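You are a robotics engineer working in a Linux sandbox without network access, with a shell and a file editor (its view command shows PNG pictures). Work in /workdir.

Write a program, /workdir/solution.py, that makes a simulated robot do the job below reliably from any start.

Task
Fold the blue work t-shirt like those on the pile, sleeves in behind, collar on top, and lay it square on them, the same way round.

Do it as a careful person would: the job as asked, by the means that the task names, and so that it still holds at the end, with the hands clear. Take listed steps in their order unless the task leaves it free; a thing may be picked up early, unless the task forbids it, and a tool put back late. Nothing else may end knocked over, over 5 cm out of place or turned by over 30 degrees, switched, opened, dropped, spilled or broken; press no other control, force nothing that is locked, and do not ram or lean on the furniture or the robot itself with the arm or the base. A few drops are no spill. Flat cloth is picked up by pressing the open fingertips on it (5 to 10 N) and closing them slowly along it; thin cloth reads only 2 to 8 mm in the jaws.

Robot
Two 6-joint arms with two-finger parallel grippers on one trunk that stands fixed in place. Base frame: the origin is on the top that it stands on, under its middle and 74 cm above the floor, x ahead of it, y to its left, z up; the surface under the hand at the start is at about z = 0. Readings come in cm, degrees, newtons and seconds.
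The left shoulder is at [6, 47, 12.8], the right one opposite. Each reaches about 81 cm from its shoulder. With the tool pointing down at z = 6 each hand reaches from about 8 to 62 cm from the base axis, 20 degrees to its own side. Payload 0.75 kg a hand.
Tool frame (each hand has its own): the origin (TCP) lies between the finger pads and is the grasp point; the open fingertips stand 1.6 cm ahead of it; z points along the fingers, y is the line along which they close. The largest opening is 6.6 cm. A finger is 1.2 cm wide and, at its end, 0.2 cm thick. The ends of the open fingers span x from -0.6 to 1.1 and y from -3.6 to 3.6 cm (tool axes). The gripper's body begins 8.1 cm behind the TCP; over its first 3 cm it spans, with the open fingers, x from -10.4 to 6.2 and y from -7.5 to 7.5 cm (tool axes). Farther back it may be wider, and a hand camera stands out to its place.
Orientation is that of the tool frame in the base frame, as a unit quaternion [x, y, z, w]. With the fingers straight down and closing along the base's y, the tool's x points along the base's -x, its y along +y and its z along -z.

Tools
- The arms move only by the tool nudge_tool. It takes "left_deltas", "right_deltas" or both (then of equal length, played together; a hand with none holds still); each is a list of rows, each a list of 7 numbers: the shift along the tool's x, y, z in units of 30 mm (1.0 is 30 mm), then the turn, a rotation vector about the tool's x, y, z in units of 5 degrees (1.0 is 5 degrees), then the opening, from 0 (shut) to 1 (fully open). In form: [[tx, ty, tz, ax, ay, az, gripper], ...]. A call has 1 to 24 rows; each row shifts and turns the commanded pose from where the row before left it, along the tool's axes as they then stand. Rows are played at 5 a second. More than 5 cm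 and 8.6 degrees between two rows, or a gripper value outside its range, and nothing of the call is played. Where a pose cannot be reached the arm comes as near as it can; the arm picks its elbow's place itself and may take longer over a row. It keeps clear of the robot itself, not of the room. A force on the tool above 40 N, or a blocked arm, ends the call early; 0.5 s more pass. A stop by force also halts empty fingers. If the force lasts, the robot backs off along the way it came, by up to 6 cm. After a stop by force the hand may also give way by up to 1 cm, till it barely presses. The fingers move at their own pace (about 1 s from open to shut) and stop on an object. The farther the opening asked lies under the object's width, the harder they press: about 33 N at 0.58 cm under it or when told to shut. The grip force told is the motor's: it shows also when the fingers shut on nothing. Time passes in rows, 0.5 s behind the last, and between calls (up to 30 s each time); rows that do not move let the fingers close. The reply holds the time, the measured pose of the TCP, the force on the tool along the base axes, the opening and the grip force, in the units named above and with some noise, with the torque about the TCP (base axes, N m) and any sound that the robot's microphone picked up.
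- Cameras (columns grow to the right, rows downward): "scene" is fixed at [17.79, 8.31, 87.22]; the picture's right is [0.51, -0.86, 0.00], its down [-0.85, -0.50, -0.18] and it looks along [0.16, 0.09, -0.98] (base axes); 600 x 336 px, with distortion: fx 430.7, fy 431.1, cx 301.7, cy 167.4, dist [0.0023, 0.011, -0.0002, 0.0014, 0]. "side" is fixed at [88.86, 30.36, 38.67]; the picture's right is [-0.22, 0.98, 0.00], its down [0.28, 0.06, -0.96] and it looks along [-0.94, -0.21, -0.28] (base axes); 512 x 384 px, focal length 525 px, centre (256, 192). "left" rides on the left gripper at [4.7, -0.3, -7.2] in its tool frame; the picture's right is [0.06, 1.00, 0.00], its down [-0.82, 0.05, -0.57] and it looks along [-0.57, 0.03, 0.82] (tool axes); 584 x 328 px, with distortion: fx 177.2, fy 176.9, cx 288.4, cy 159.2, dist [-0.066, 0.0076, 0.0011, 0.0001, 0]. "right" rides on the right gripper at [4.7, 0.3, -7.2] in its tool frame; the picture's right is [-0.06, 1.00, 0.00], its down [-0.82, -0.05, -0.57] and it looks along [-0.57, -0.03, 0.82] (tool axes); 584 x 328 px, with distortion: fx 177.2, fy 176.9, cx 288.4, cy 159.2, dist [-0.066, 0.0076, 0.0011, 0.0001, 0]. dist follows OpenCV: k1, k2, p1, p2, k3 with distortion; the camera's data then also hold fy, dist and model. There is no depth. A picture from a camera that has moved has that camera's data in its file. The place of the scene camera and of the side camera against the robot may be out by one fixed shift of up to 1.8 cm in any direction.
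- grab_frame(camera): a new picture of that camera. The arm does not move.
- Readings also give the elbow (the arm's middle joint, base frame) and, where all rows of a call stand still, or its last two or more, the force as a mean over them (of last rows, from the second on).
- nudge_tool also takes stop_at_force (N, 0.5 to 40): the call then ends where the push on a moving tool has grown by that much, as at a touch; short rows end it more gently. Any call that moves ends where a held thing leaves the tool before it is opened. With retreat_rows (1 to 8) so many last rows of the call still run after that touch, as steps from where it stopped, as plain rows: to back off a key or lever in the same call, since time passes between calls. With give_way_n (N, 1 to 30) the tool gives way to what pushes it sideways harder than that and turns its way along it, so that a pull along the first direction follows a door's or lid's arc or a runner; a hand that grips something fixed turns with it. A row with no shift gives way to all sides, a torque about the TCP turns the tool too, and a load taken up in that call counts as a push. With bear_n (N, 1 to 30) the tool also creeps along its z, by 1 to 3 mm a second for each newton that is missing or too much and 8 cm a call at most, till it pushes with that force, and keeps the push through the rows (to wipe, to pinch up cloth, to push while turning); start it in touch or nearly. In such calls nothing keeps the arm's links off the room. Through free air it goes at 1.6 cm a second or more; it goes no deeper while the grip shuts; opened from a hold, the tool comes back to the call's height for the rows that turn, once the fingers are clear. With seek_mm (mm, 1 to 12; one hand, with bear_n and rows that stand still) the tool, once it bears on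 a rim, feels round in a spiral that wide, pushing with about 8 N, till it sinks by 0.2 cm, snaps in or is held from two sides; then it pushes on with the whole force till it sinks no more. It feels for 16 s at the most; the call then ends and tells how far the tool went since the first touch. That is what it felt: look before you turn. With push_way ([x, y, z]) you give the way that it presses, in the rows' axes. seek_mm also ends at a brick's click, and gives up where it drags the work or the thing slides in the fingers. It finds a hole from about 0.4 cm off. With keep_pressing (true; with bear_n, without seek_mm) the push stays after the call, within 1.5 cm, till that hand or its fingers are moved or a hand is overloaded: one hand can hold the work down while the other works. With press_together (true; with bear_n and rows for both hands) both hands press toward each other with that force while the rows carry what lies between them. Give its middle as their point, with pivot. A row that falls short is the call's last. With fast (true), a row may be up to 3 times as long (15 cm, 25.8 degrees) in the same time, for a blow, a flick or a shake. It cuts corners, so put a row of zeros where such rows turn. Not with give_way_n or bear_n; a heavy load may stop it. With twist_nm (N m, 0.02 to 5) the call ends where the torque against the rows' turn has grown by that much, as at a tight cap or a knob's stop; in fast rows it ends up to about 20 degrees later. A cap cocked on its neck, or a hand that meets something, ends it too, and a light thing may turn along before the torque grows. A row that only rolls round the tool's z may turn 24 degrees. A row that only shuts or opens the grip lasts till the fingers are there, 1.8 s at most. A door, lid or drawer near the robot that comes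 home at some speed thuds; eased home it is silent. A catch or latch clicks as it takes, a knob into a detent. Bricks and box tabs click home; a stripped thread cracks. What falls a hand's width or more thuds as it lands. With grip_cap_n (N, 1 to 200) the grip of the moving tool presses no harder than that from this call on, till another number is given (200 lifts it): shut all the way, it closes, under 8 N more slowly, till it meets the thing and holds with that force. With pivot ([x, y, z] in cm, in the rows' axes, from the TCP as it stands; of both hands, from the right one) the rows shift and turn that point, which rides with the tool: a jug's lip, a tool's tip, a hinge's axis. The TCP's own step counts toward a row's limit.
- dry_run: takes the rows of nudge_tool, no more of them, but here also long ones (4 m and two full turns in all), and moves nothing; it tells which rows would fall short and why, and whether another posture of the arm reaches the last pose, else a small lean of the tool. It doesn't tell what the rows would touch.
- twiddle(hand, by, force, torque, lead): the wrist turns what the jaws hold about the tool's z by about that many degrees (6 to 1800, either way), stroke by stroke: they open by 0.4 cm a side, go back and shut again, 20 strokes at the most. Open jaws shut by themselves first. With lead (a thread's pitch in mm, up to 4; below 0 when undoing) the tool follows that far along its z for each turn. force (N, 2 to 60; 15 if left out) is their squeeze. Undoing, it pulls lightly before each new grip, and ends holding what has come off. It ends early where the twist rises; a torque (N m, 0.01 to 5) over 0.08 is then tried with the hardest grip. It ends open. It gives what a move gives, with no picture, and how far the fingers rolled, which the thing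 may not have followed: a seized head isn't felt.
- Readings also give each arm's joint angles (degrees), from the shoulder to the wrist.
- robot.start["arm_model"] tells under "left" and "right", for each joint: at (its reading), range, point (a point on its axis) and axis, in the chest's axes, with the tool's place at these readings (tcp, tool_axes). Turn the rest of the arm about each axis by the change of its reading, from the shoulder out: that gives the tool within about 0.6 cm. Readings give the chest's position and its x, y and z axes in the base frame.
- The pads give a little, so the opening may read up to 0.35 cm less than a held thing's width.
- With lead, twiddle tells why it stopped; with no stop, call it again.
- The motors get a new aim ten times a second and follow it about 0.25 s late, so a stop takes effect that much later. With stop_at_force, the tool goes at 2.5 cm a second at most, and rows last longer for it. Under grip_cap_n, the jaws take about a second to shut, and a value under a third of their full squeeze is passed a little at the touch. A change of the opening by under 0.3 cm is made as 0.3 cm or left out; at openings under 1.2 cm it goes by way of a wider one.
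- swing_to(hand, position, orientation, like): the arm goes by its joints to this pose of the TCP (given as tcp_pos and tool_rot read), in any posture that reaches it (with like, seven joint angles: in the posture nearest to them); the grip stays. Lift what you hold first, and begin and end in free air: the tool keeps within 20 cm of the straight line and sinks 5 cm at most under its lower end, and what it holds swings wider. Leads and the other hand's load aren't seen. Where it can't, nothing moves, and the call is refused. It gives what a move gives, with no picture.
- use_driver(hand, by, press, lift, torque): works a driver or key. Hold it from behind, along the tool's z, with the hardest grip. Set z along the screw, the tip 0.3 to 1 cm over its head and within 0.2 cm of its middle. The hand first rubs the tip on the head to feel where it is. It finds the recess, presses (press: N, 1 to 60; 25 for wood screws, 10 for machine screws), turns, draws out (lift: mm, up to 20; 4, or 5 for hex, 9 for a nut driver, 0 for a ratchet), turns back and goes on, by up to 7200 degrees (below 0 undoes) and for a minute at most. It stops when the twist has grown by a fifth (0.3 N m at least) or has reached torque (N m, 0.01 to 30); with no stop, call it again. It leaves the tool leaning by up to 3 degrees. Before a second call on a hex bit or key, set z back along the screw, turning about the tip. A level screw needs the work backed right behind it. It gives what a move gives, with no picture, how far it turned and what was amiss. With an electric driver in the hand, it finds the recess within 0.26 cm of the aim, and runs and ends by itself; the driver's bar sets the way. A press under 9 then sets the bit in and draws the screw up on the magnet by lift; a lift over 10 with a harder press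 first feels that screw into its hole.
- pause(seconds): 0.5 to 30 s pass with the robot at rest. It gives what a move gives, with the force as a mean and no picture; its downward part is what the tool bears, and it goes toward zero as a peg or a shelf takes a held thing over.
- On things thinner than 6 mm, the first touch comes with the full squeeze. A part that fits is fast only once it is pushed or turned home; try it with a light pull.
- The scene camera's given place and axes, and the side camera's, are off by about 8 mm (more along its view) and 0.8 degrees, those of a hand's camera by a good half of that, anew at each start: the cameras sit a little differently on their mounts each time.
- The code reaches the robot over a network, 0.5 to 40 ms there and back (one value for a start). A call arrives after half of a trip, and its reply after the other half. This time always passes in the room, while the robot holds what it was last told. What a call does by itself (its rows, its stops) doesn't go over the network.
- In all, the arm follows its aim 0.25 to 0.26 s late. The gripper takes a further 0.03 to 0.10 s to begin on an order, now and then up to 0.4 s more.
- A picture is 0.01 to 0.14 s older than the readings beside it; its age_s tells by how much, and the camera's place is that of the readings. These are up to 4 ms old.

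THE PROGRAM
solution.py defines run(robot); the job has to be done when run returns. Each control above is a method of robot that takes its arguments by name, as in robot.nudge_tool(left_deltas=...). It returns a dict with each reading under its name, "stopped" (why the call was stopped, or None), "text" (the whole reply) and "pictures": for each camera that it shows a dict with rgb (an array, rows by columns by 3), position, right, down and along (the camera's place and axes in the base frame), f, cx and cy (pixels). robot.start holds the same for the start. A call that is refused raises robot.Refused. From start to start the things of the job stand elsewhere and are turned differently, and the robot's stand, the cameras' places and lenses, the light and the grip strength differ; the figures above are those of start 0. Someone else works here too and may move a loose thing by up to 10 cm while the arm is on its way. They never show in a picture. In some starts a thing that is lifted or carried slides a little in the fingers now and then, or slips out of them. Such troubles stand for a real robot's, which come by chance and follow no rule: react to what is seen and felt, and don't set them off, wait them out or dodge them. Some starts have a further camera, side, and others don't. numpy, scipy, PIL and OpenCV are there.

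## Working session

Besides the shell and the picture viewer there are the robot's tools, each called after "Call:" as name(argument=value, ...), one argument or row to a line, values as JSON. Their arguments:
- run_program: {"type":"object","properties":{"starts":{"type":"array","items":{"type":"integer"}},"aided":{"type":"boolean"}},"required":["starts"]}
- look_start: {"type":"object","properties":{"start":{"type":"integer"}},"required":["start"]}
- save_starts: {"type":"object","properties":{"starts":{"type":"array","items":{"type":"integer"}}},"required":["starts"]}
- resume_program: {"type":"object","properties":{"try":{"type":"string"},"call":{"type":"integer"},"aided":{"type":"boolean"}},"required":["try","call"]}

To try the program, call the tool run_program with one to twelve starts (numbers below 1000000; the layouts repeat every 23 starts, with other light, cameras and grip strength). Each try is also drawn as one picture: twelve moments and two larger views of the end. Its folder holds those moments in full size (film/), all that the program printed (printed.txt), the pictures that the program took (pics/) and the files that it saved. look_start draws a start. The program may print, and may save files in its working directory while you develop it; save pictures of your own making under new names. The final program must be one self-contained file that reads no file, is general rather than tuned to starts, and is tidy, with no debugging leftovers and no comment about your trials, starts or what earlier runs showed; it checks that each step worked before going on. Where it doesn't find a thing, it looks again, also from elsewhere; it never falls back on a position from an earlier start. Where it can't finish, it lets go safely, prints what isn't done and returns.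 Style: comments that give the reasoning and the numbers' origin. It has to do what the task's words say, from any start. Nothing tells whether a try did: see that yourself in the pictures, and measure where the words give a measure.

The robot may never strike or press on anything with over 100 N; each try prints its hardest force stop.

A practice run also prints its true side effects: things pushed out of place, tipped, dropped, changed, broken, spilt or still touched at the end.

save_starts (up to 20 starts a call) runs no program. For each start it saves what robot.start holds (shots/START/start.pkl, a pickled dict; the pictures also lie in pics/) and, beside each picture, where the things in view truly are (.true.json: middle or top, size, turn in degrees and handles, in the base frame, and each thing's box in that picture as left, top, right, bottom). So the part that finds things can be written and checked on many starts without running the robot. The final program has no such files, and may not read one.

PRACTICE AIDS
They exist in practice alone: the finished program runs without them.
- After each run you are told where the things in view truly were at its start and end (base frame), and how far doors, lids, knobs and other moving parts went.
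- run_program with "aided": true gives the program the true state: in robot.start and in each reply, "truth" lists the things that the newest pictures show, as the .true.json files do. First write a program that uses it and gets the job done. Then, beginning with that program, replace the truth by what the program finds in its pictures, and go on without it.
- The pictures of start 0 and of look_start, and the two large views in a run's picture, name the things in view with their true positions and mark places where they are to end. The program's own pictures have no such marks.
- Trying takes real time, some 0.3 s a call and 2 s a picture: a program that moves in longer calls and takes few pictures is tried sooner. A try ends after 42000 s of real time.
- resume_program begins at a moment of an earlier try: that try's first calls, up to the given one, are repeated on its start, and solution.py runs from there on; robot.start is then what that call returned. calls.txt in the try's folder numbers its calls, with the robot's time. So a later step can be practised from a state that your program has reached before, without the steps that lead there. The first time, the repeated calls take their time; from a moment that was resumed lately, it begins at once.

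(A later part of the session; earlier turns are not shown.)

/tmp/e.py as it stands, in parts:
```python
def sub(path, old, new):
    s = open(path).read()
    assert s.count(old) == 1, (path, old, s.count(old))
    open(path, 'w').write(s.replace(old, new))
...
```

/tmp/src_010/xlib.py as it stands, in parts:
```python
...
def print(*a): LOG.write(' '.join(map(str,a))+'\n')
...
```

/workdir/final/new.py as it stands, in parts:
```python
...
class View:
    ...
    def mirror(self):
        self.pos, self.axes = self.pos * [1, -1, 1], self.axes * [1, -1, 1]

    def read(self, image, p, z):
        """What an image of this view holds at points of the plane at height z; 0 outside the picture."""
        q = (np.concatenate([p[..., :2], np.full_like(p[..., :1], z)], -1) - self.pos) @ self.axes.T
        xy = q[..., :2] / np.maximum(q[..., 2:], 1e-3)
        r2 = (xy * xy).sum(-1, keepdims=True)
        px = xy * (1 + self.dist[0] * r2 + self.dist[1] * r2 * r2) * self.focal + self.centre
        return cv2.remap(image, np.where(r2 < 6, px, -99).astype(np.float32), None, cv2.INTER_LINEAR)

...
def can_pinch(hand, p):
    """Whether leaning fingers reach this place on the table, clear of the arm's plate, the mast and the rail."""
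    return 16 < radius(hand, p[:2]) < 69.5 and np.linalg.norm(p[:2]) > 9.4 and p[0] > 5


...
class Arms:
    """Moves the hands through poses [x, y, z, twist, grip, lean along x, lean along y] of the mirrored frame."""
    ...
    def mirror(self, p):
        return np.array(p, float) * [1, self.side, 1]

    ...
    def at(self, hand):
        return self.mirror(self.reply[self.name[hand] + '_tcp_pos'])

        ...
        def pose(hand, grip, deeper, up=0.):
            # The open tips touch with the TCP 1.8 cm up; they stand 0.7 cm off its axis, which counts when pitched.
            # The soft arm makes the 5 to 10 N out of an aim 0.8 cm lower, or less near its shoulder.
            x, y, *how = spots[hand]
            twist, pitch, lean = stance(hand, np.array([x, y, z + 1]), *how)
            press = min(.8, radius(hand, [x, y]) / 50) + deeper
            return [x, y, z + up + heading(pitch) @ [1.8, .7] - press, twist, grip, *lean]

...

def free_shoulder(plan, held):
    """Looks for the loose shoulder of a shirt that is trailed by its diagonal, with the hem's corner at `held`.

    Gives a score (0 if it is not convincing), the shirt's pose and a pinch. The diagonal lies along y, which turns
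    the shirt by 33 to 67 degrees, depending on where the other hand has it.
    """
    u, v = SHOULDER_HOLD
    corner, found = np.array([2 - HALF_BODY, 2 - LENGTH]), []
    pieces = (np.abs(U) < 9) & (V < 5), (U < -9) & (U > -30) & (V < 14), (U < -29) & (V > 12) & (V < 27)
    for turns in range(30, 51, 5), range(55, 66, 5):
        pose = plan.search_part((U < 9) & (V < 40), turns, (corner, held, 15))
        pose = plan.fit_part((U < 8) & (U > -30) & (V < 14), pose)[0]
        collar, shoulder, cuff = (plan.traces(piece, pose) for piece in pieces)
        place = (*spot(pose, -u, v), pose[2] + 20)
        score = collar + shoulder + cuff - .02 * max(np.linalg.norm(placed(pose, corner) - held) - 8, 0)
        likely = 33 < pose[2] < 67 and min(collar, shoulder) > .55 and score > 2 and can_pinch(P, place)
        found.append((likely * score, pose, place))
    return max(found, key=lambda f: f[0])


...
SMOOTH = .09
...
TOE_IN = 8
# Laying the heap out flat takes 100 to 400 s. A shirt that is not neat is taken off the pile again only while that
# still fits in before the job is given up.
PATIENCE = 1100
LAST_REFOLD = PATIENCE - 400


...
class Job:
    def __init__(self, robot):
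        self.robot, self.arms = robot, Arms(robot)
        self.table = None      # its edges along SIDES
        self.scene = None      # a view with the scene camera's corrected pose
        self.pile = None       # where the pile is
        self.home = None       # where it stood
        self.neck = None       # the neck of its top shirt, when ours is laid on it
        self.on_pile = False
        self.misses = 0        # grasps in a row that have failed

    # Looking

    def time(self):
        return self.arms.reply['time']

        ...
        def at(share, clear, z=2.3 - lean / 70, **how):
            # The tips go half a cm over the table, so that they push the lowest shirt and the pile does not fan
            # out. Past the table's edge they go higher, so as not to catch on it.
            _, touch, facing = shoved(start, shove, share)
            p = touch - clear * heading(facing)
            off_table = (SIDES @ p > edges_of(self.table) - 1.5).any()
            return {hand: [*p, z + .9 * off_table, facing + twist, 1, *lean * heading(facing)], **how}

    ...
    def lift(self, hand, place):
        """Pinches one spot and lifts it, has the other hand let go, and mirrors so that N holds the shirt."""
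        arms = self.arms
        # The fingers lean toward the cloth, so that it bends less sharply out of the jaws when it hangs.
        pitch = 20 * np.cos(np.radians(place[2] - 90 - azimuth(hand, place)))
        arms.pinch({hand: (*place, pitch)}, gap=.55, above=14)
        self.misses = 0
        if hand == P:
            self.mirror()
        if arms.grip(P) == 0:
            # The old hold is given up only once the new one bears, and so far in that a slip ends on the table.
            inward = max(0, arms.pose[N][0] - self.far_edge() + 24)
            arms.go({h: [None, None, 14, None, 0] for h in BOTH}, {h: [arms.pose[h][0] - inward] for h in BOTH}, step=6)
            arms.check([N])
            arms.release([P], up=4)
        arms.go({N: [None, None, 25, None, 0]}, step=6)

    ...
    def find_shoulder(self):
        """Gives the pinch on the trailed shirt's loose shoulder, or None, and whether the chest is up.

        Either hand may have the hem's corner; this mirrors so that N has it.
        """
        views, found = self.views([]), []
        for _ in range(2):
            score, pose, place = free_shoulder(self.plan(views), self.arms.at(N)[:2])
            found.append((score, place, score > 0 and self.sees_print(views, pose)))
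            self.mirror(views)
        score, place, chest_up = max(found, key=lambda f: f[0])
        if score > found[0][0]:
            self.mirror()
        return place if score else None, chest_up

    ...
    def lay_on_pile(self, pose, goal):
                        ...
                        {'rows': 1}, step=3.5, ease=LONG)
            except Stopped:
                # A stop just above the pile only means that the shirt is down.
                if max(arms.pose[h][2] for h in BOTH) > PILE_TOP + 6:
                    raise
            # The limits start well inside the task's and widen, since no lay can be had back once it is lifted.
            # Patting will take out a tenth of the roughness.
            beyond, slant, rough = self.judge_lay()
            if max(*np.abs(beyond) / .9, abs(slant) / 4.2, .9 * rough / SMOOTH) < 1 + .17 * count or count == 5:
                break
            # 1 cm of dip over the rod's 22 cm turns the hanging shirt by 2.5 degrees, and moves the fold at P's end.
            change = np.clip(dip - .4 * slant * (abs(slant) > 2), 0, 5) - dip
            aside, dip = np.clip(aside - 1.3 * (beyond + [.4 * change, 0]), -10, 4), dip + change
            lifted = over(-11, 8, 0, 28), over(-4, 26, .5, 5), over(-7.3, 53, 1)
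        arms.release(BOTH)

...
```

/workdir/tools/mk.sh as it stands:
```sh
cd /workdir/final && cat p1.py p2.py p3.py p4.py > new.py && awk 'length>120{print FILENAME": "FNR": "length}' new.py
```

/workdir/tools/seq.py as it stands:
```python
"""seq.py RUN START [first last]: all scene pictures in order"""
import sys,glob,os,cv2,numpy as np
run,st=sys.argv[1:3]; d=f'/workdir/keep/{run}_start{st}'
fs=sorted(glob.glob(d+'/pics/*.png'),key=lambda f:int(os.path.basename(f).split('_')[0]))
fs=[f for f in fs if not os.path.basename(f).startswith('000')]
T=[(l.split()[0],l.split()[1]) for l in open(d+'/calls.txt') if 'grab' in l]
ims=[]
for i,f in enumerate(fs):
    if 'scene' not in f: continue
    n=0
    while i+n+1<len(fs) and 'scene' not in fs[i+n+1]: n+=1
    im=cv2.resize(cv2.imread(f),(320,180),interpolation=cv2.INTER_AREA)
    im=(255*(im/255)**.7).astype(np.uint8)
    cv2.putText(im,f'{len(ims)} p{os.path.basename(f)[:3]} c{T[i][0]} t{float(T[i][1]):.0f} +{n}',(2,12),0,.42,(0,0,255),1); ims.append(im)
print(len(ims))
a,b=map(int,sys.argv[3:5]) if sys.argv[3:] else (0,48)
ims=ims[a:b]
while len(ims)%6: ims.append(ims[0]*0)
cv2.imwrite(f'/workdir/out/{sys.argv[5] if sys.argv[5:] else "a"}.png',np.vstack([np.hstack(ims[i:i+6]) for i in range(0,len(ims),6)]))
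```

View /workdir/out/a.png

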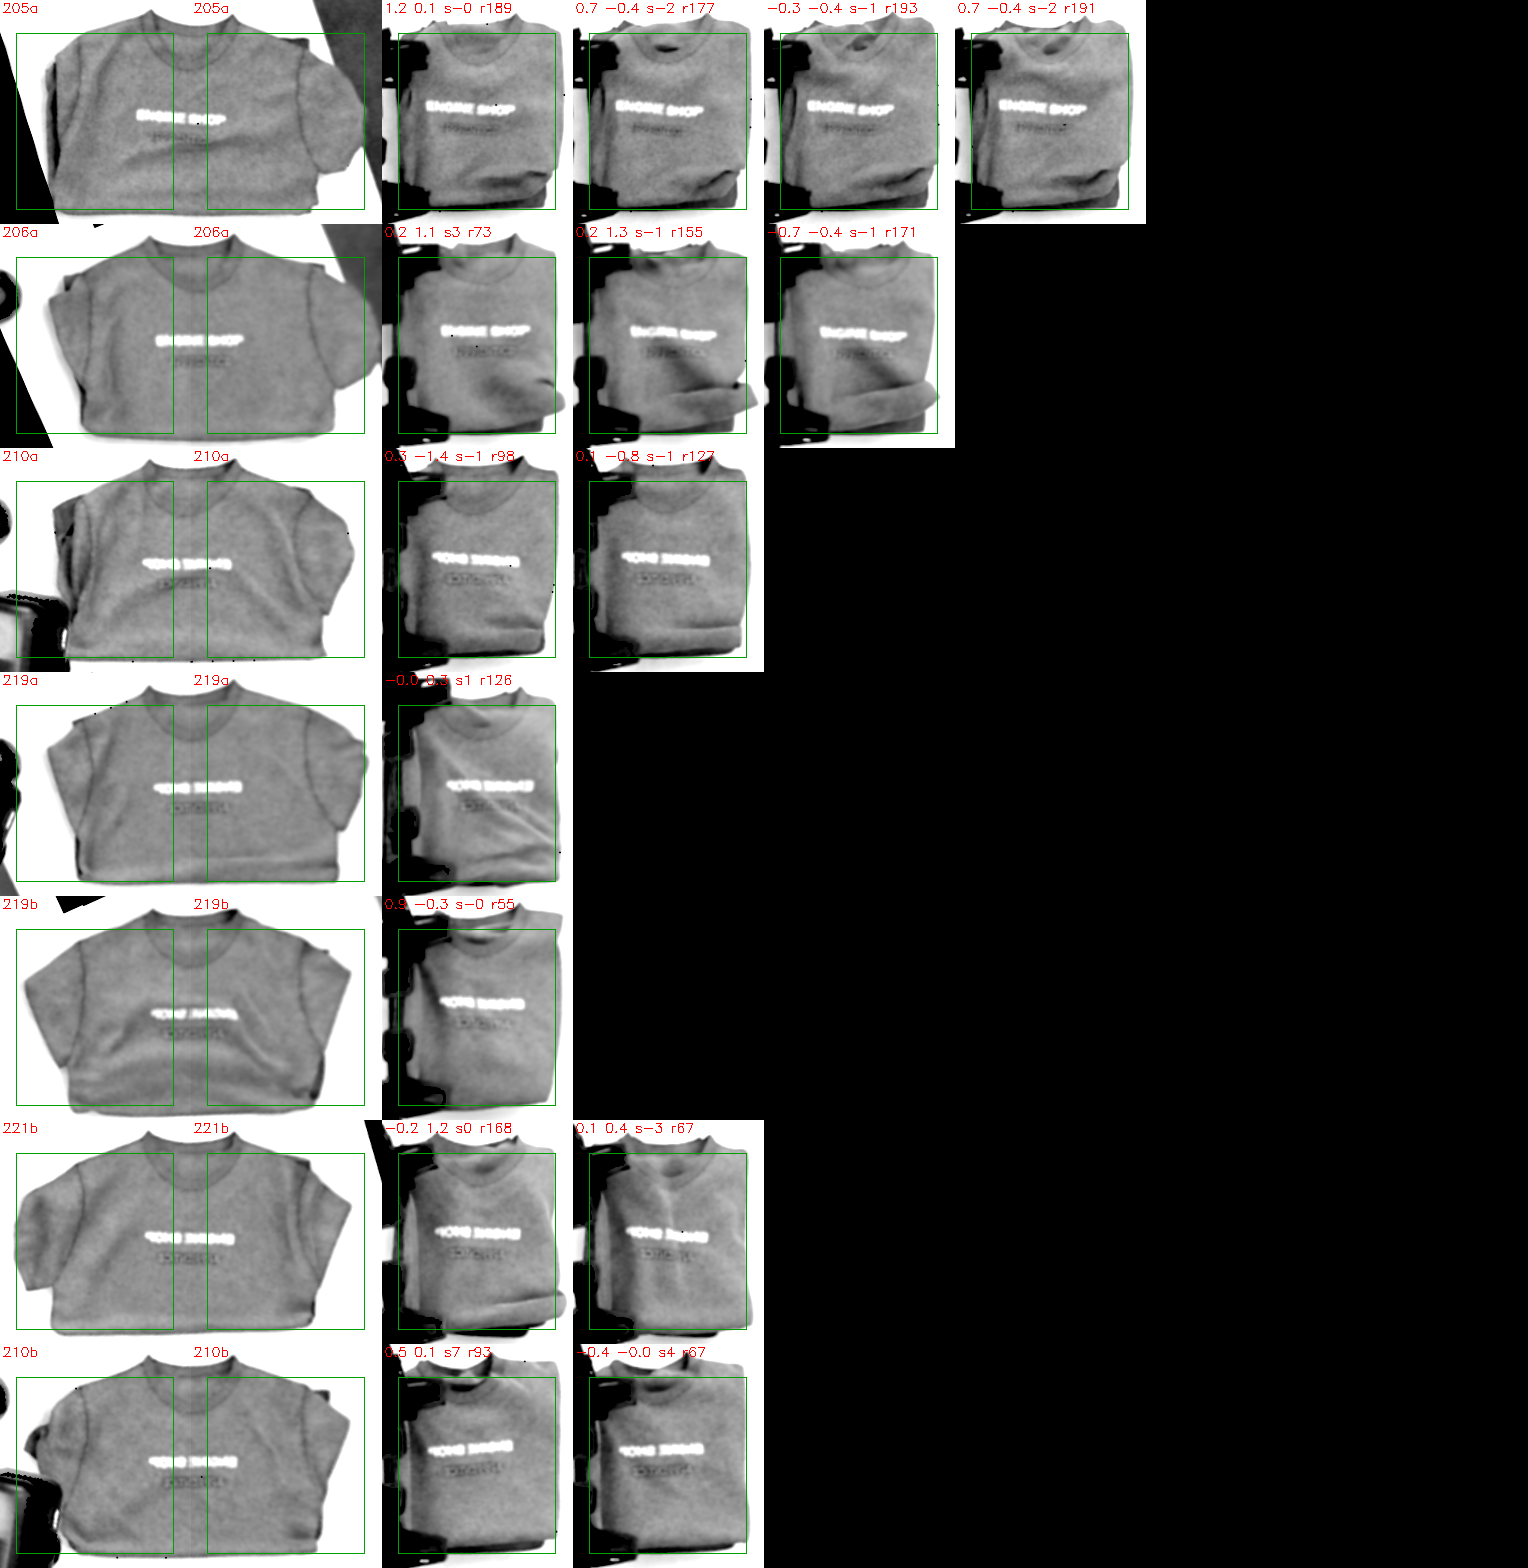

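View /workdir/out/b.png

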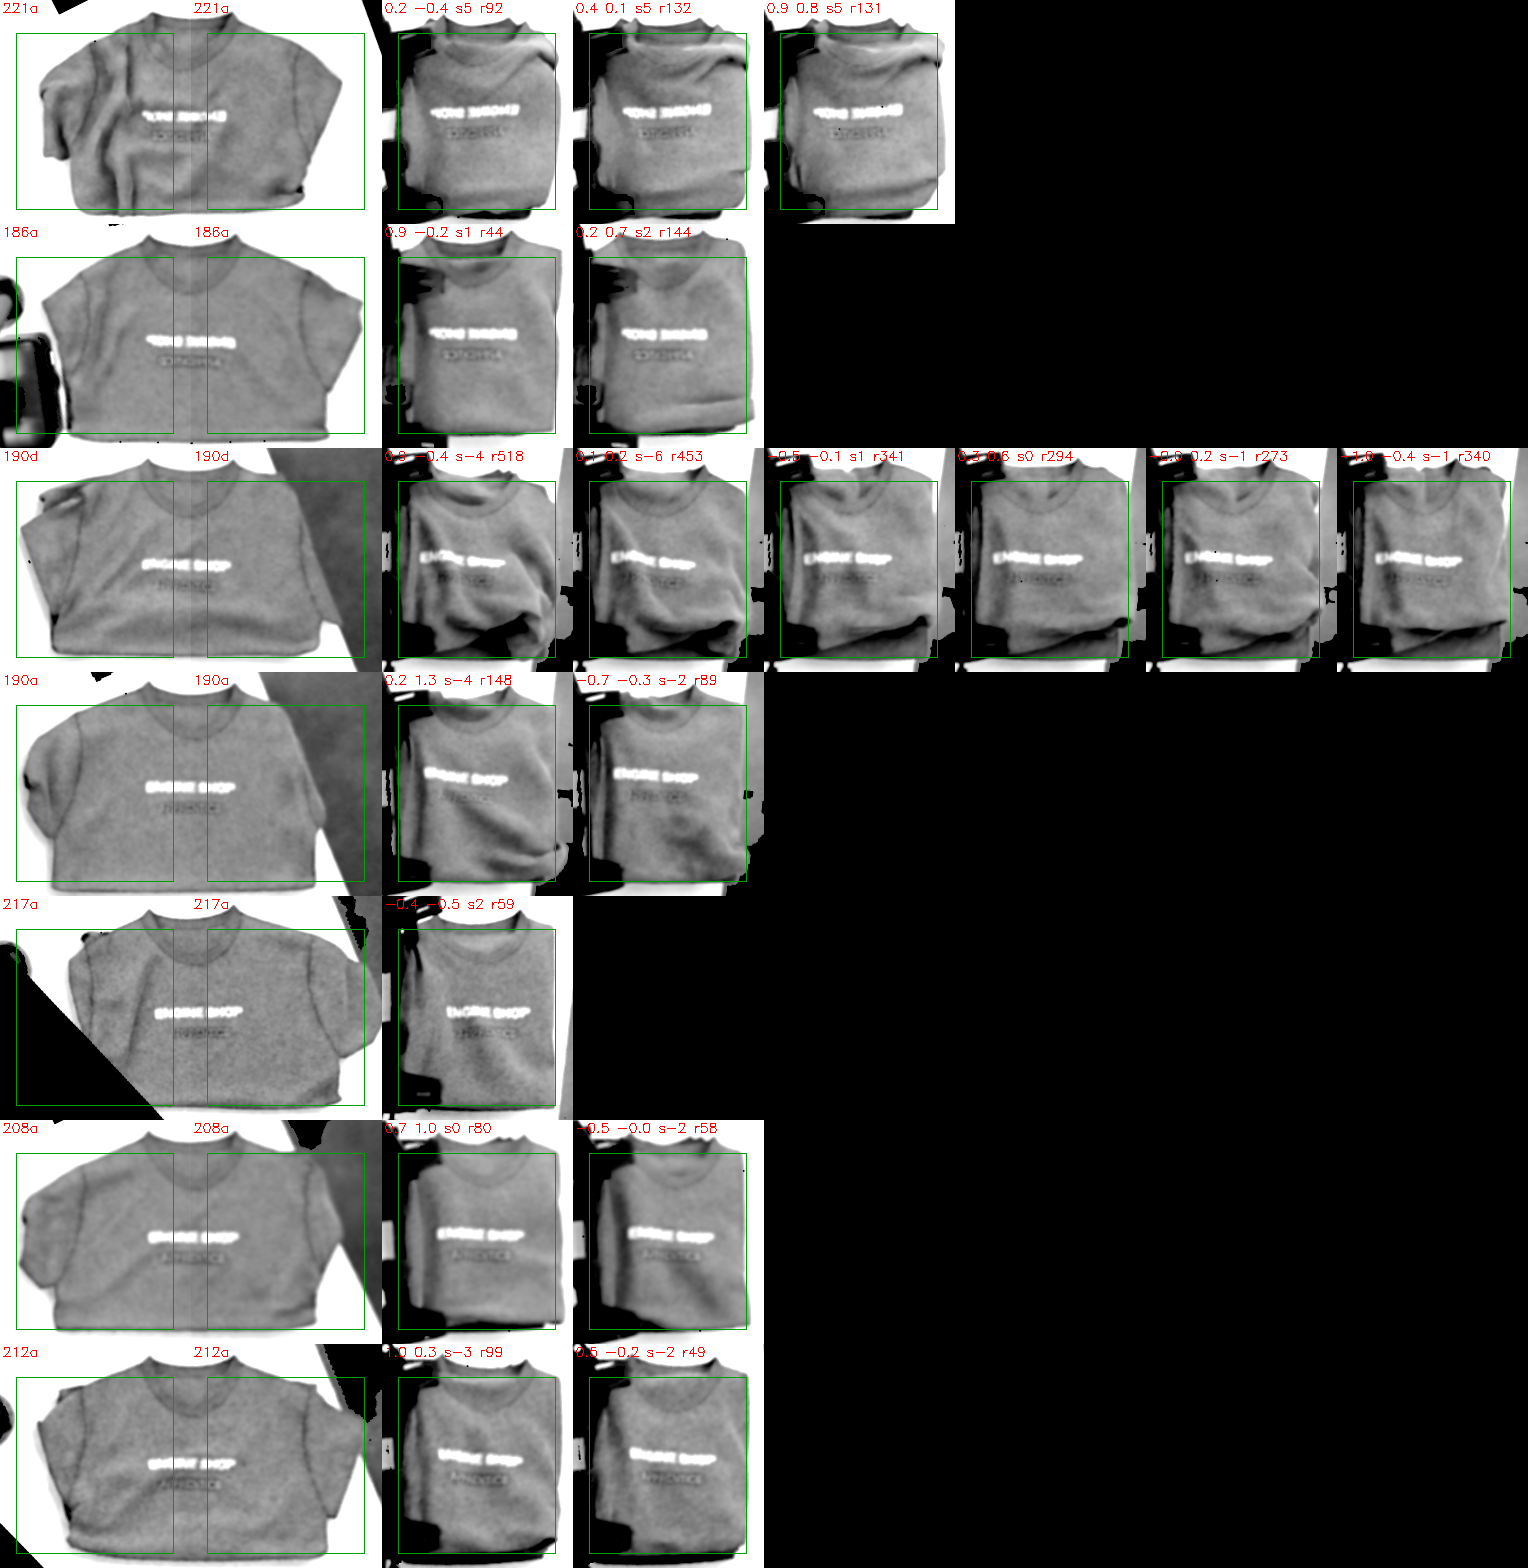

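```bash
cd /workdir; cat > /tmp/e5.py <<'EOF'
exec(open('/tmp/e.py').read().split("sub(p3,")[0])
sub(p3,"def free_shoulder(plan, held):","def free_shoulder(plan, held, lenient):")
sub(p3,"""depending on where the other hand has it.
""","""depending on where the other hand has it. With lenient, a shoulder whose sleeve
    is rumpled passes too. A straight hem traces up to 45 % of the collar's outline, and must not pass even then.
""")
sub(p3,"""        likely = 33 < pose[2] < 67 and min(collar, shoulder) > .55 and score > 2 and can_pinch(P, place)
        found.append((likely * score, pose, place))
""","""        likely = 33 < pose[2] < 67 and min(collar, shoulder) > .55 - .08 * lenient and score > 2 - .4 * lenient
        found.append((score if likely and can_pinch(P, place) else 0, pose, place))
""")
sub(p4,"""        self.misses = 0        # grasps in a row that have failed
""","""        self.misses = 0        # grasps in a row that have failed
        self.in_vain = 0       # trails in a row that have shown no shoulder
""")
sub(p4,"""        Either hand may have the hem's corner; this mirrors so that N has it.
""","""        Either hand may have the hem's corner; this mirrors so that N has it. After two trails in vain a doubtful
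        shoulder is tried as well, or the same holds might follow each other for ever.
""")
sub(p4,"self.arms.at(N)[:2])\n            found","self.arms.at(N)[:2], lenient=self.in_vain >= 2)\n            found")
sub(p4,"""            self.mirror()
        return place if score else None, chest_up
""","""            self.mirror()
        self.in_vain = 0 if score else self.in_vain + 1
        return place if score else None, chest_up
""")
sub(p4,"""            if max(*np.abs(beyond) / .9, abs(slant) / 4.2, .9 * rough / SMOOTH) < 1 + .17 * count or count == 5:
""","""            square = max(*np.abs(beyond) / 1.15, abs(slant) / 4.2) < 1 + .12 * count
            if (square and rough < SMOOTH * (1.1 + .04 * count)) or count == 5:
""")
sub(p4,"""# Laying the heap out flat takes 100 to 400 s. A shirt that is not neat is taken off the pile again only while that
# still fits in before the job is given up.
PATIENCE = 1100
LAST_REFOLD = PATIENCE - 400
""","""# A round from heap to pile takes 200 to 900 s. A shirt that is not neat is taken off again only while a slow round
# still fits in before the job is given up.
PATIENCE = 2400
LAST_REFOLD = PATIENCE - 900
""")
EOF
python /tmp/e5.py; sh tools/mk.sh; python tools/unused.py; cp final/new.py bak/solution_final_a.py
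cat > tools/trial_tail.py <<'EOF'


plain_run = run


def run(robot):
    if 'truth' not in robot.start:
        return plain_run(robot)
    global free_shoulder

    class Cap(BaseException):
        pass

    def short(x):
        if isinstance(x, (tuple, list)):
            return [short(y) for y in x]
        return np.round(x, 3).tolist() if isinstance(x, (float, np.ndarray, np.floating)) else x

    def logged(name):
        old = getattr(Job, name)

        def new(self, *a, **k):
            r = old(self, *a, **k)
            print(f'{self.time():.0f} {name}', short(r), file=open('log.txt', 'a'))
            return r
        setattr(Job, name, new)

    for name in 'hang_by_side', 'change_sides', 'lay_flat', 'double', 'judge_lay', 'flaw':
        logged(name)
    strict, go = free_shoulder, Arms.go

    def free_shoulder(plan, held, lenient):
        a = strict(plan, held, False)
        b = a if a[0] else strict(plan, held, True)
        print('  shoulder strict', short(a[0]), 'lenient', short(b[0]), file=open('log.txt', 'a'))
        return b

    def capped(self, *a, **k):
        if self.reply['time'] > 400:
            raise Cap
        return go(self, *a, **k)

    Arms.go = capped
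    try:
        plain_run(robot)
    except Cap:
        print('cut by the 400 s cap of this experiment')
EOF
cat final/new.py tools/trial_tail.py > /tmp/trial.py; sed "s/if 'truth' not in robot.start:/if False:/" /tmp/trial.py > /tmp/trial_syn.py
(timeout 300 python tools/syn2.py 1 /tmp/trial_syn.py > /tmp/syn_b.txt 2>&1 &); timeout 300 python tools/syn2.py 2 /workdir/final/new.py > /tmp/syn.txt 2>&1; sleep 5; tail -n 4 /tmp/syn.txt | cut -c1-700; echo; tail -n 4 /tmp/syn_b.txt | cut -c1-700
```

```text
never used: ['_', '__init__', 'run']
undefined: set()
attrs undefined: set()
push_pile 1 4; push_pile 2 14; take_corner 1 24; take_tail 1 29; find_shoulder 1 49; free_tip 1 53; take_tail 2 62; find_shoulder 2 83; free_tip 2 86; take_tail 3 88; take_tail 4 106; find_shoulder 3 126; hang_by_side 1 130; change_sides 1 138; lay_flat 1 143; hang_by_side 2 154; change_sides 2 163; hang_by_side 3 171; lay_flat 2 180; double 1 190; push_pile 3 219; push_pile 4 226; push_pile 5 234; lay_on_pile 1 300; judge_lay 1 312; judge_lay 2 322; judge_lay 3 333; pat 1 335; flaw 1 346; Beginning again after 346 s: the shirt sticks out over the pile
recover 1 346; take_off_pile 1 348; put_down 1 352; push_pile 6 362; push_pile 7 371; take_corner 2 380; take_tail 5 385; find_shoulder 4 405; hang_by_side 4 409; lay_flat 3 418; double 2 428; push_pile 8 451; push_pile 9 460; lay_on_pile 2 526; judge_lay 4 538; judge_lay 5 548; judge_lay 6 559; pat 2 561; flaw 2 572; push_pile 10 572; push_pile 11 581; 
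END 589.8000000000001 [  30.01036111  -14.86275402 -106.76618997] [30.1, -15.1, 4.9] -106.0

push_pile 1 3; take_corner 1 15; take_tail 1 20; find_shoulder 1 40; free_tip 1 44; take_tail 2 54; find_shoulder 2 74; free_tip 2 78; take_tail 3 79; take_tail 4 97; find_shoulder 3 117; hang_by_side 1 121; change_sides 1 130; lay_flat 1 134; hang_by_side 2 145; change_sides 2 154; hang_by_side 3 162; lay_flat 2 171; double 1 180; push_pile 2 209; push_pile 3 220; push_pile 4 227; push_pile 5 236; lay_on_pile 1 299; judge_lay 1 312; judge_lay 2 322; judge_lay 3 332; pat 1 334; flaw 1 345; Beginning again after 345 s: the shirt sticks out over the pile
recover 1 345; take_off_pile 1 347; put_down 1 351; push_pile 6 361; push_pile 7 369; push_pile 8 380; take_corner 2 393; take_tail 5 397; cut by the 400 s cap of this experiment

END 400.5 [39.52904004 53.51980126 88.6812801 ] [33.1, 23.7, 4.9] 82.0
```

```bash
cd /workdir; cp /tmp/trial.py solution.py; python -c "import solution"
```

```text
(no output)
```

Call:
run_program(
  starts=[215,205,206,210,219,221,212,204,203,199,180,195],
  aided=true,
)

```text
start 215: the program ran to its end; ended at 208 s after 113 calls; force stops 0; side effects: none; picture: runs/037_start215/film.png
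truly, at the start (base frame, cm): blue work t-shirt middle [28.5, -20.9, 4.4], its own corners (two of the hem, then the upper outer ends) [[26.8, -27.7, 0.1], [34.8, -8.3, 0.9], [36.2, -18.4, 0.1], [33.8, -21.5, 0.1]], the middle of its top edge [37.9, -17.4, 0.1], 14% lying open; folded blue t-shirt middle [28.7, 15.9, 4.9], turned 82.0 degrees; folded blue t-shirt middle [27.5, 16.1, 2.9], turned 83.0 degrees; folded blue t-shirt middle [28.2, 16.6, 0.9], turned 81.0 degrees
truly, at the end (base frame, cm): blue work t-shirt middle [29.2, 14.8, 7.1], its own corners (two of the hem, then the upper outer ends) [[14.5, 14.7, 6.0], [16.5, 25.8, 6.3], [28.3, 12.9, 6.0], [17.7, 6.7, 7.5]], the middle of its top edge [12.3, 21.2, 6.2], 30% lying open

start 205: the program ran to its end; ended at 400 s after 202 calls; force stops 0; side effects: tee pile was pushed out of place; picture: runs/037_start205/film.png
truly, at the start (base frame, cm): blue work t-shirt middle [29.8, 10.6, 4.4], its own corners (two of the hem, then the upper outer ends) [[27.1, 4.2, 0.1], [37.9, 22.2, 0.9], [37.8, 11.9, 0.1], [34.9, 9.3, 0.1]], the middle of its top edge [39.6, 12.7, 0.1], 14% lying open; folded blue t-shirt middle [35.9, 62.8, 4.9], turned 97.0 degrees; folded blue t-shirt middle [35.0, 61.5, 2.9], turned 98.0 degrees; folded blue t-shirt middle [35.4, 62.2, 0.9], turned 95.0 degrees
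truly, at the end (base frame, cm): blue work t-shirt middle [31.4, -22.7, 0.9], its own corners (two of the hem, then the upper outer ends) [[14.3, -3.3, 0.5], [54.8, -17.9, 0.2], [61.7, -30.8, -1.2], [14.9, -7.1, 1.2]], the middle of its top edge [37.8, -5.9, 0.2], 48% lying open; folded blue t-shirt middle [45.1, 52.4, 4.9], turned 77.0 degrees; folded blue t-shirt middle [42.5, 53.2, 2.9], turned 84.0 degrees; folded blue t-shirt middle [42.9, 53.8, 0.9], turned 82.0 degrees
Beginning again after 228 s: the shirt is creased
cut by the 400 s cap of this experiment

start 206: the program ran to its end; ended at 204 s after 290 calls; force stops 0; side effects: tee pile tipped; tee pile tipped; tee pile tipped; tee pile on the floor; tee pile on the floor; tee pile on the floor; picture: runs/037_start206/film.png
truly, at the start (base frame, cm): blue work t-shirt middle [34.6, -17.4, 4.4], its own corners (two of the hem, then the upper outer ends) [[36.5, -24.1, 0.1], [33.6, -3.2, 0.8], [40.0, -11.3, 0.1], [39.4, -15.2, 0.1]], the middle of its top edge [40.9, -9.5, 0.1], 14% lying open; folded blue t-shirt middle [33.9, 20.2, 4.9], turned 77.0 degrees; folded blue t-shirt middle [32.7, 20.1, 2.9], turned 78.0 degrees; folded blue t-shirt middle [33.4, 20.3, 0.9], turned 76.0 degrees
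truly, at the end (base frame, cm): blue work t-shirt middle [34.6, -17.4, 4.4], its own corners (two of the hem, then the upper outer ends) [[36.5, -24.1, 0.1], [33.6, -3.2, 0.8], [40.0, -11.3, 0.1], [39.4, -15.2, 0.1]], the middle of its top edge [40.9, -9.5, 0.1], 14% lying open
Beginning again after 108 s: the pile is not to be seen
Beginning again after 111 s: the pile is not to be seen
Beginning again after 115 s: the pile is not to be seen
Beginning again after 118 s: the pile is not to be seen
Beginning again after 122 s: the pile is not to be seen
Beginning again after 126 s: the pile is not to be seen
Beginning again after 129 s: the pile is not to be seen
Beginning again after 133 s: the pile is not to be seen
Beginning again after 137 s: the pile is not to be seen
Beginning again after 140 s: the pile is not to be seen
Beginning again after 144 s: the pile is not to be seen
Beginning again after 148 s: the pile is not to be seen
Beginning again after 152 s: the pile is not to be seen
Beginning again after 156 s: the pile is not to be seen
Beginning again after 159 s: the pile is not to be seen
Beginning again after 163 s: the pile is not to be seen
Beginning again after 166 s: the pile is not to be seen
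Beginning again after 170 s: the pile is not to be seen
Beginning again after 174 s: the pile is not to be seen
Beginning again after 177 s: the pile is not to be seen
Beginning again after 181 s: the pile is not to be seen
Beginning again after 185 s: the pile is not to be seen
Beginning again after 188 s: the pile is not to be seen
Beginning again after 192 s: the pile is not to be seen
The shirt is not folded neatly on the pile: the pile is not to be seen
The pile is not back in its place: the pile is not to be seen

start 210: the program ran to its end; ended at 196 s after 110 calls; force stops 0; side effects: none; picture: runs/037_start210/film.png
truly, at the start (base frame, cm): blue work t-shirt middle [23.5, 16.2, 4.4], its own corners (two of the hem, then the upper outer ends) [[25.0, 23.0, 0.1], [17.5, 3.4, 0.9], [15.8, 13.5, 0.1], [18.2, 16.6, 0.1]], the middle of its top edge [14.2, 12.4, 0.1], 14% lying open; folded blue t-shirt middle [31.0, -23.1, 4.9], turned -101.0 degrees; folded blue t-shirt middle [32.1, -23.2, 2.9], turned -100.0 degrees; folded blue t-shirt middle [31.4, -23.4, 0.9], turned -102.0 degrees
truly, at the end (base frame, cm): blue work t-shirt middle [30.7, -23.1, 7.1], its own corners (two of the hem, then the upper outer ends) [[49.7, -20.2, 6.2], [41.2, -29.5, 6.0], [35.4, -35.5, 6.9], [31.5, -26.1, 6.0]], the middle of its top edge [47.7, -27.8, 6.1], 29% lying open; folded blue t-shirt middle [32.0, -22.1, 4.9], turned -109.0 degrees

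start 219: the program ran to its end; ended at 401 s after 214 calls; force stops 0; side effects: tee pile was pushed out of place; work tee is still touched; picture: runs/037_start219/film.png
truly, at the start (base frame, cm): blue work t-shirt middle [24.9, 26.9, 4.4], its own corners (two of the hem, then the upper outer ends) [[23.2, 33.7, 0.1], [25.1, 12.8, 0.8], [19.2, 21.1, 0.1], [20.0, 25.0, 0.1]], the middle of its top edge [18.2, 19.4, 0.1], 13% lying open; folded blue t-shirt middle [27.1, -13.5, 4.9], turned -92.0 degrees; folded blue t-shirt middle [28.4, -13.0, 2.9], turned -91.0 degrees; folded blue t-shirt middle [27.8, -13.9, 0.9], turned -94.0 degrees
truly, at the end (base frame, cm): blue work t-shirt middle [49.4, 1.9, 1.2], its own corners (two of the hem, then the upper outer ends) [[47.4, 35.8, 3.5], [39.4, 19.6, 0.6], [47.8, -21.1, 1.5], [36.8, 4.0, 0.1]], the middle of its top edge [50.5, -23.9, 0.2], 32% lying open
Beginning again after 174 s: the shirt is not square with the one below
Beginning again after 361 s: the pinch is empty
cut by the 400 s cap of this experiment

start 221: the program ran to its end; ended at 225 s after 126 calls; force stops 1, the hardest at 40 N; side effects: none; picture: runs/037_start221/film.png
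truly, at the start (base frame, cm): blue work t-shirt middle [22.0, 23.3, 4.4], its own corners (two of the hem, then the upper outer ends) [[22.9, 30.2, 0.1], [17.1, 10.1, 0.8], [14.6, 20.0, 0.1], [16.7, 23.3, 0.1]], the middle of its top edge [13.0, 18.7, 0.1], 14% lying open; folded blue t-shirt middle [28.6, -18.3, 4.9], turned -93.0 degrees; folded blue t-shirt middle [29.8, -18.0, 2.9], turned -92.0 degrees; folded blue t-shirt middle [29.2, -18.9, 0.9], turned -95.0 degrees
truly, at the end (base frame, cm): blue work t-shirt middle [25.4, -16.8, 7.1], its own corners (two of the hem, then the upper outer ends) [[37.6, -18.5, 6.0], [38.0, -26.9, 6.0], [30.6, -17.7, 7.0], [31.3, -22.2, 6.0]], the middle of its top edge [43.4, -19.6, 6.1], 29% lying open
A push on the pile broke off: stopped in row 14 (right hand): the force on the tool passed its limit at 40 N (the readings are from after the stop); the commanded pose is now the measured one

start 212: the program ran to its end; ended at 401 s after 214 calls; force stops 0; side effects: tee pile was pushed out of place; work tee is still touched; picture: runs/037_start212/film.png
truly, at the start (base frame, cm): blue work t-shirt middle [39.6, -20.9, 4.4], its own corners (two of the hem, then the upper outer ends) [[37.7, -27.6, 0.1], [46.3, -8.4, 0.8], [47.4, -18.6, 0.1], [44.8, -21.6, 0.1]], the middle of its top edge [49.1, -17.6, 0.1], 14% lying open; folded blue t-shirt middle [31.1, 20.2, 4.9], turned 78.0 degrees; folded blue t-shirt middle [30.0, 20.1, 2.9], turned 79.0 degrees; folded blue t-shirt middle [30.7, 20.3, 0.9], turned 76.0 degrees
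truly, at the end (base frame, cm): blue work t-shirt middle [49.5, 5.7, 33.9], its own corners (two of the hem, then the upper outer ends) [[45.3, -29.0, 50.6], [52.7, -10.6, 17.6], [55.2, 20.1, 4.9], [48.4, 19.9, 37.6]], the middle of its top edge [46.1, 32.5, 35.2], 15% lying open
Beginning again after 215 s: the shirt is creased
cut by the 400 s cap of this experiment

start 204: the program ran to its end; ended at 264 s after 145 calls; force stops 2, the hardest at 54 N; side effects: none; picture: runs/037_start204/film.png
truly, at the start (base frame, cm): blue work t-shirt middle [32.1, -16.7, 4.4], its own corners (two of the hem, then the upper outer ends) [[32.5, -23.7, 0.1], [34.6, -2.8, 0.8], [38.9, -12.1, 0.1], [37.3, -15.8, 0.1]], the middle of its top edge [40.2, -10.6, 0.1], 14% lying open; folded blue t-shirt middle [30.8, 23.6, 4.9], turned 102.0 degrees; folded blue t-shirt middle [30.1, 22.8, 2.9], turned 103.0 degrees; folded blue t-shirt middle [30.4, 23.2, 0.9], turned 101.0 degrees
truly, at the end (base frame, cm): blue work t-shirt middle [32.3, 23.0, 7.1], its own corners (two of the hem, then the upper outer ends) [[20.1, 14.5, 6.0], [18.2, 24.1, 6.0], [32.0, 19.8, 6.0], [25.4, 22.1, 6.2]], the middle of its top edge [14.6, 18.5, 6.1], 29% lying open; folded blue t-shirt middle [30.6, 22.0, 4.9], turned 107.0 degrees
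A push on the pile broke off: stopped in row 4 (left hand): the force on the tool passed its limit at 40 N (the readings are from after the stop); the commanded pose is now the measured one
A push on the pile broke off: stopped in row 2 (left hand): the force on the tool passed its limit at 54 N (the readings are from after the stop); the commanded pose is now the measured one

start 203: the program ran to its end; ended at 302 s after 159 calls; force stops 0; side effects: none; picture: runs/037_start203/film.png
truly, at the start (base frame, cm): blue work t-shirt middle [23.8, 19.5, 4.4], its own corners (two of the hem, then the upper outer ends) [[27.2, 25.6, 0.1], [14.3, 9.0, 0.8], [15.7, 19.2, 0.1], [18.9, 21.5, 0.1]], the middle of its top edge [13.8, 18.6, 0.1], 14% lying open; folded blue t-shirt middle [27.6, -17.6, 4.9], turned -92.0 degrees; folded blue t-shirt middle [28.9, -17.0, 2.9], turned -91.0 degrees; folded blue t-shirt middle [28.3, -18.0, 0.9], turned -93.0 degrees
truly, at the end (base frame, cm): blue work t-shirt middle [26.3, -18.3, 7.3], its own corners (two of the hem, then the upper outer ends) [[37.8, -18.6, 6.0], [37.8, -22.0, 7.6], [30.2, -19.5, 6.6], [29.1, -21.4, 6.8]], the middle of its top edge [45.2, -15.8, 6.0], 28% lying open

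start 199: the program ran to its end; ended at 404 s after 210 calls; force stops 0; side effects: tee pile was pushed out of place; work tee is still touched; picture: runs/037_start199/film.png
truly, at the start (base frame, cm): blue work t-shirt middle [36.2, -24.2, 4.4], its own corners (two of the hem, then the upper outer ends) [[37.8, -31.0, 0.1], [36.1, -10.0, 0.8], [42.0, -18.5, 0.1], [41.2, -22.3, 0.1]], the middle of its top edge [43.0, -16.8, 0.1], 14% lying open; folded blue t-shirt middle [30.6, 16.7, 4.9], turned 99.0 degrees; folded blue t-shirt middle [29.7, 15.5, 2.9], turned 100.0 degrees; folded blue t-shirt middle [30.1, 15.9, 0.9], turned 97.0 degrees
truly, at the end (base frame, cm): blue work t-shirt middle [43.7, -6.2, 1.2], its own corners (two of the hem, then the upper outer ends) [[34.3, -14.0, 1.3], [42.8, -34.1, 3.3], [23.0, -17.4, 0.6], [37.0, 21.7, 3.5]], the middle of its top edge [36.0, 12.6, 0.2], 40% lying open
cut by the 400 s cap of this experiment

start 180: the program ran to its end; ended at 224 s after 127 calls; force stops 0; side effects: none; picture: runs/037_start180/film.png
truly, at the start (base frame, cm): blue work t-shirt middle [23.8, 19.5, 4.4], its own corners (two of the hem, then the upper outer ends) [[27.2, 25.6, 0.1], [14.3, 9.0, 0.8], [15.7, 19.2, 0.1], [18.9, 21.5, 0.1]], the middle of its top edge [13.8, 18.6, 0.1], 14% lying open; folded blue t-shirt middle [27.6, -17.6, 4.9], turned -92.0 degrees; folded blue t-shirt middle [28.9, -17.0, 2.9], turned -91.0 degrees; folded blue t-shirt middle [28.3, -18.0, 0.9], turned -93.0 degrees
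truly, at the end (base frame, cm): blue work t-shirt middle [26.4, -18.8, 7.2], its own corners (two of the hem, then the upper outer ends) [[39.1, -14.9, 6.9], [37.2, -24.5, 6.6], [34.8, -30.4, 7.5], [33.5, -22.9, 6.0]], the middle of its top edge [44.5, -17.0, 6.1], 30% lying open

start 195: the program ran to its end; ended at 349 s after 180 calls; force stops 0; side effects: none; picture: runs/037_start195/film.png
truly, at the start (base frame, cm): blue work t-shirt middle [38.2, -12.9, 4.4], its own corners (two of the hem, then the upper outer ends) [[39.4, -19.8, 0.1], [39.0, 1.2, 0.8], [44.3, -7.5, 0.1], [43.3, -11.3, 0.1]], the middle of its top edge [45.5, -5.9, 0.1], 13% lying open; folded blue t-shirt middle [28.6, 17.7, 4.9], turned 85.0 degrees; folded blue t-shirt middle [27.4, 17.6, 2.9], turned 86.0 degrees; folded blue t-shirt middle [28.1, 18.5, 0.9], turned 83.0 degrees
truly, at the end (base frame, cm): blue work t-shirt middle [30.2, 17.7, 7.2], its own corners (two of the hem, then the upper outer ends) [[15.0, 15.3, 6.5], [17.6, 25.6, 6.0], [26.5, 12.7, 6.2], [24.1, 15.4, 6.4]], the middle of its top edge [12.5, 20.9, 6.1], 28% lying open
```

```bash
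cd /workdir; cp final/new.py solution.py; cp -r runs/037_* keep/; cd tools; python seq.py 037 206 0 12 a; python seq.py 036 206 0 6 b; python - <<'EOF'
import cv2,numpy as np
cv2.imwrite('/workdir/out/a.png',np.vstack([cv2.imread('/workdir/out/a.png'),cv2.imread('/workdir/out/b.png')]))
EOF
grep -n "^def find_pile" -A62 ../final/p1.py; grep -n "^def register" -A75 ../final/p1.py; grep -n "^def edges_of" -A6 ../final/p1.py
```

```text
39
20
458:def find_pile(views, table, guess=None, top=PILE_TOP):
459-    """The pile's pose, looked for near a guess if there is one; None if it is not clearly in view."""
460-    plan = Plan(views, table, top)
461-    inner = np.mgrid[-12:12.1:2, -14:16.1:2].reshape(2, -1).T * [1, -1]
462-    if guess is None:
463-        pose = plan.search(PILE.points, PILE.normals, range(0, 360, 6), inner=inner)
464-        # The outline is nearly the same end for end, but the white line is nearer to the collar than the yellow.
465-        white, yellow = plan.lettering(plan.cloth & (from_pile(pose, GRID) < -4))
466-        if len(white) and len(yellow) and local(pose, white.mean(0))[1] < local(pose, yellow.mean(0))[1]:
467-            pose[2] += 180
468-    else:
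469-        turns = guess[2] + np.arange(-48, 49, 6)
470-        pose = plan.search(PILE.points, PILE.normals, turns, (np.zeros(2), guess[:2], 10), inner)
471-
472-    # A camera sees the pile's sides too. A ray along its silhouette just grazes it at some height from foot to top.
473-    for gate in 4, 2, 1.2:
474-        rims, weights = [], []
475-        for view in views:
476-            p = np.stack([view.ground(view.rim, z) for z in np.linspace(.6, top - .4, 4)])
477-            ok = (np.abs(from_pile(pose, p).min(0)) < gate) & (view.next_to == CLOTH)
478-            rims.append(p[:, ok])
479-            weights.append(np.full(ok.sum(), view.focal[0] / np.linalg.norm(view.pos - [*pose[:2], 0]) / 5))
480-        rims, weights = np.concatenate(rims, 1), np.concatenate(weights)
481-        if len(weights) < 40:
482-            return None
483-        pose = least_squares(lambda q: from_pile(q, rims).min(0) * weights, pose,
484-                             loss='cauchy', f_scale=.4, diff_step=1e-3, x_scale=[1, 1, 4]).x
485-    pose[2] = wrap(pose[2])
486-    inside = sample(plan.evidence, placed(pose, inner))
487-    return pose if (inside > 0).mean() > .25 and (inside < 0).mean() < .17 else None
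257:def register(views, spreads, known_table=None):
258-    """Corrects the views' poses by the plates and the table's edges, and gives the edges' distances along SIDES.
259-
260-    The given poses alone would misplace a grasp by some cm. An edge that is not in view comes out as nan.
261-    """
262-    errors, table = np.zeros((len(views), 6)), known_table
263-    # The gate narrows from what an uncorrected view may be off to a few pixels.
264-    for gate in 6., 4., 2.5, 1.2, .7:
265-        found = [(i, *mark) for i, view in enumerate(views) for mark in landmarks(view, errors[i], gate, known_table)]
266-        if known_table is None:
267-            seen = [[offset for *_, offset, edge, _ in found if edge == k] for k in range(4)]
268-            table = np.array([np.median(offsets) if offsets else np.nan for offsets in seen])
269-
270-        def residuals(guess):
271-            """Each line counts as one measurement that is good to 0.15 cm, less than a pixel."""
272-            tried, edges = guess[:-4].reshape(-1, 6), guess[-4:]
273-            misses = [(views[i].ground(rays, .2, tried[i]) @ normal - (offset if edge is None else edges[edge]))
274-                      * weight / .15 / np.sqrt(len(rays)) for i, rays, normal, offset, edge, weight in found]
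275-            firmness = .01 if known_table is None else 20
276-            return np.concatenate(misses + [(tried / spreads).ravel(), (edges - np.nan_to_num(table)) * firmness])
277-
278-        best = least_squares(residuals, np.r_[errors.ravel(), np.nan_to_num(table)], loss='soft_l1', max_nfev=8).x
279-        errors = best[:-4].reshape(-1, 6)
280-        if known_table is None:
281-            table = np.where(np.isnan(table), np.nan, best[-4:])
282-    for view, error in zip(views, errors):
283-        view.pos, view.axes = view.corrected(error)
284-    return table
285-
286-
287-def edges_of(table):
288-    """The table's edges, with those that were out of view taken to be out of reach too."""
289-    return np.nan_to_num(table, nan=99)
290-
291-
292-# ----------------------------------------------------------------------------------------- the cloth on the table
293-
294-class Outline:
295-    """A symmetric outline, given by (u, v) corners of one half, as points 1 cm apart with outward normals."""
296-
297-    def __init__(self, half):
298-        half = np.array(half, float) * [1, -1]
299-        self.corners = np.r_[half, half[::-1] * [-1, 1]]
300-        points, normals = [], []
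301-        for a, b in zip(self.corners, np.roll(self.corners, -1, 0)):
302-            count = int(round(np.linalg.norm(b - a)))
303-            points += [a + (b - a) * (k + .5) / count for k in range(count)]
304-            normals += [unit(b - a)[::-1] * [-1, 1]] * count
305-        self.points, self.normals = np.array(points), np.array(normals)
306-
307-
308-# The sizes of this kind of shirt, measured in pictures of it lying open and of the folded ones.
309-LENGTH, HALF_BODY = 65., 23.5
310-FOLDED_LENGTH, HALF_FOLDED = 35.4, 14.
311-COLLAR = [(0, 1.8), (4, 1.4), (7.3, 0), (8.8, 1.6)]
312-SHIRT = Outline(COLLAR + [(20.3, 6), (36.5, 17), (28, 28.5), (23.7, 25.5), (HALF_BODY, LENGTH)])
313-U, V = SHIRT.points[:, 0], -SHIRT.points[:, 1]
314-# The middle of the white line of print on the chest. A yellow line stands below it; the back is blank.
315-PRINT_U, PRINT_V = -.5, 18.4
316-
317-# The pile's pose is that of its middle. It is three shirts of 2 cm.
318-PILE = Outline(np.array(COLLAR + [(HALF_FOLDED, 4.2), (13.2, FOLDED_LENGTH)]) - [0, FOLDED_LENGTH / 2])
319-PILE_TOP = 5.9
320-# The map of the distance from the pile's outline is drawn with the pile at this place, well inside the grid.
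321-PILE_DRAWN_AT = np.array([25, 0])
322-PILE_DISTANCE = signed_distance(filled(PILE.corners + PILE_DRAWN_AT))
323-
324-
325-def from_pile(pose, p):
326-    cells = cell(local(pose, p) + PILE_DRAWN_AT)
327-    return ndimage.map_coordinates(PILE_DISTANCE, np.moveaxis(cells, -1, 0), order=1, mode='nearest')
328-
329-
330-class Plan:
331-    """The cloth at height z, seen from above and merged from several views.
332-
287:def edges_of(table):
288-    """The table's edges, with those that were out of view taken to be out of reach too."""
289-    return np.nan_to_num(table, nan=99)
290-
291-
292-# ----------------------------------------------------------------------------------------- the cloth on the table
293-
```

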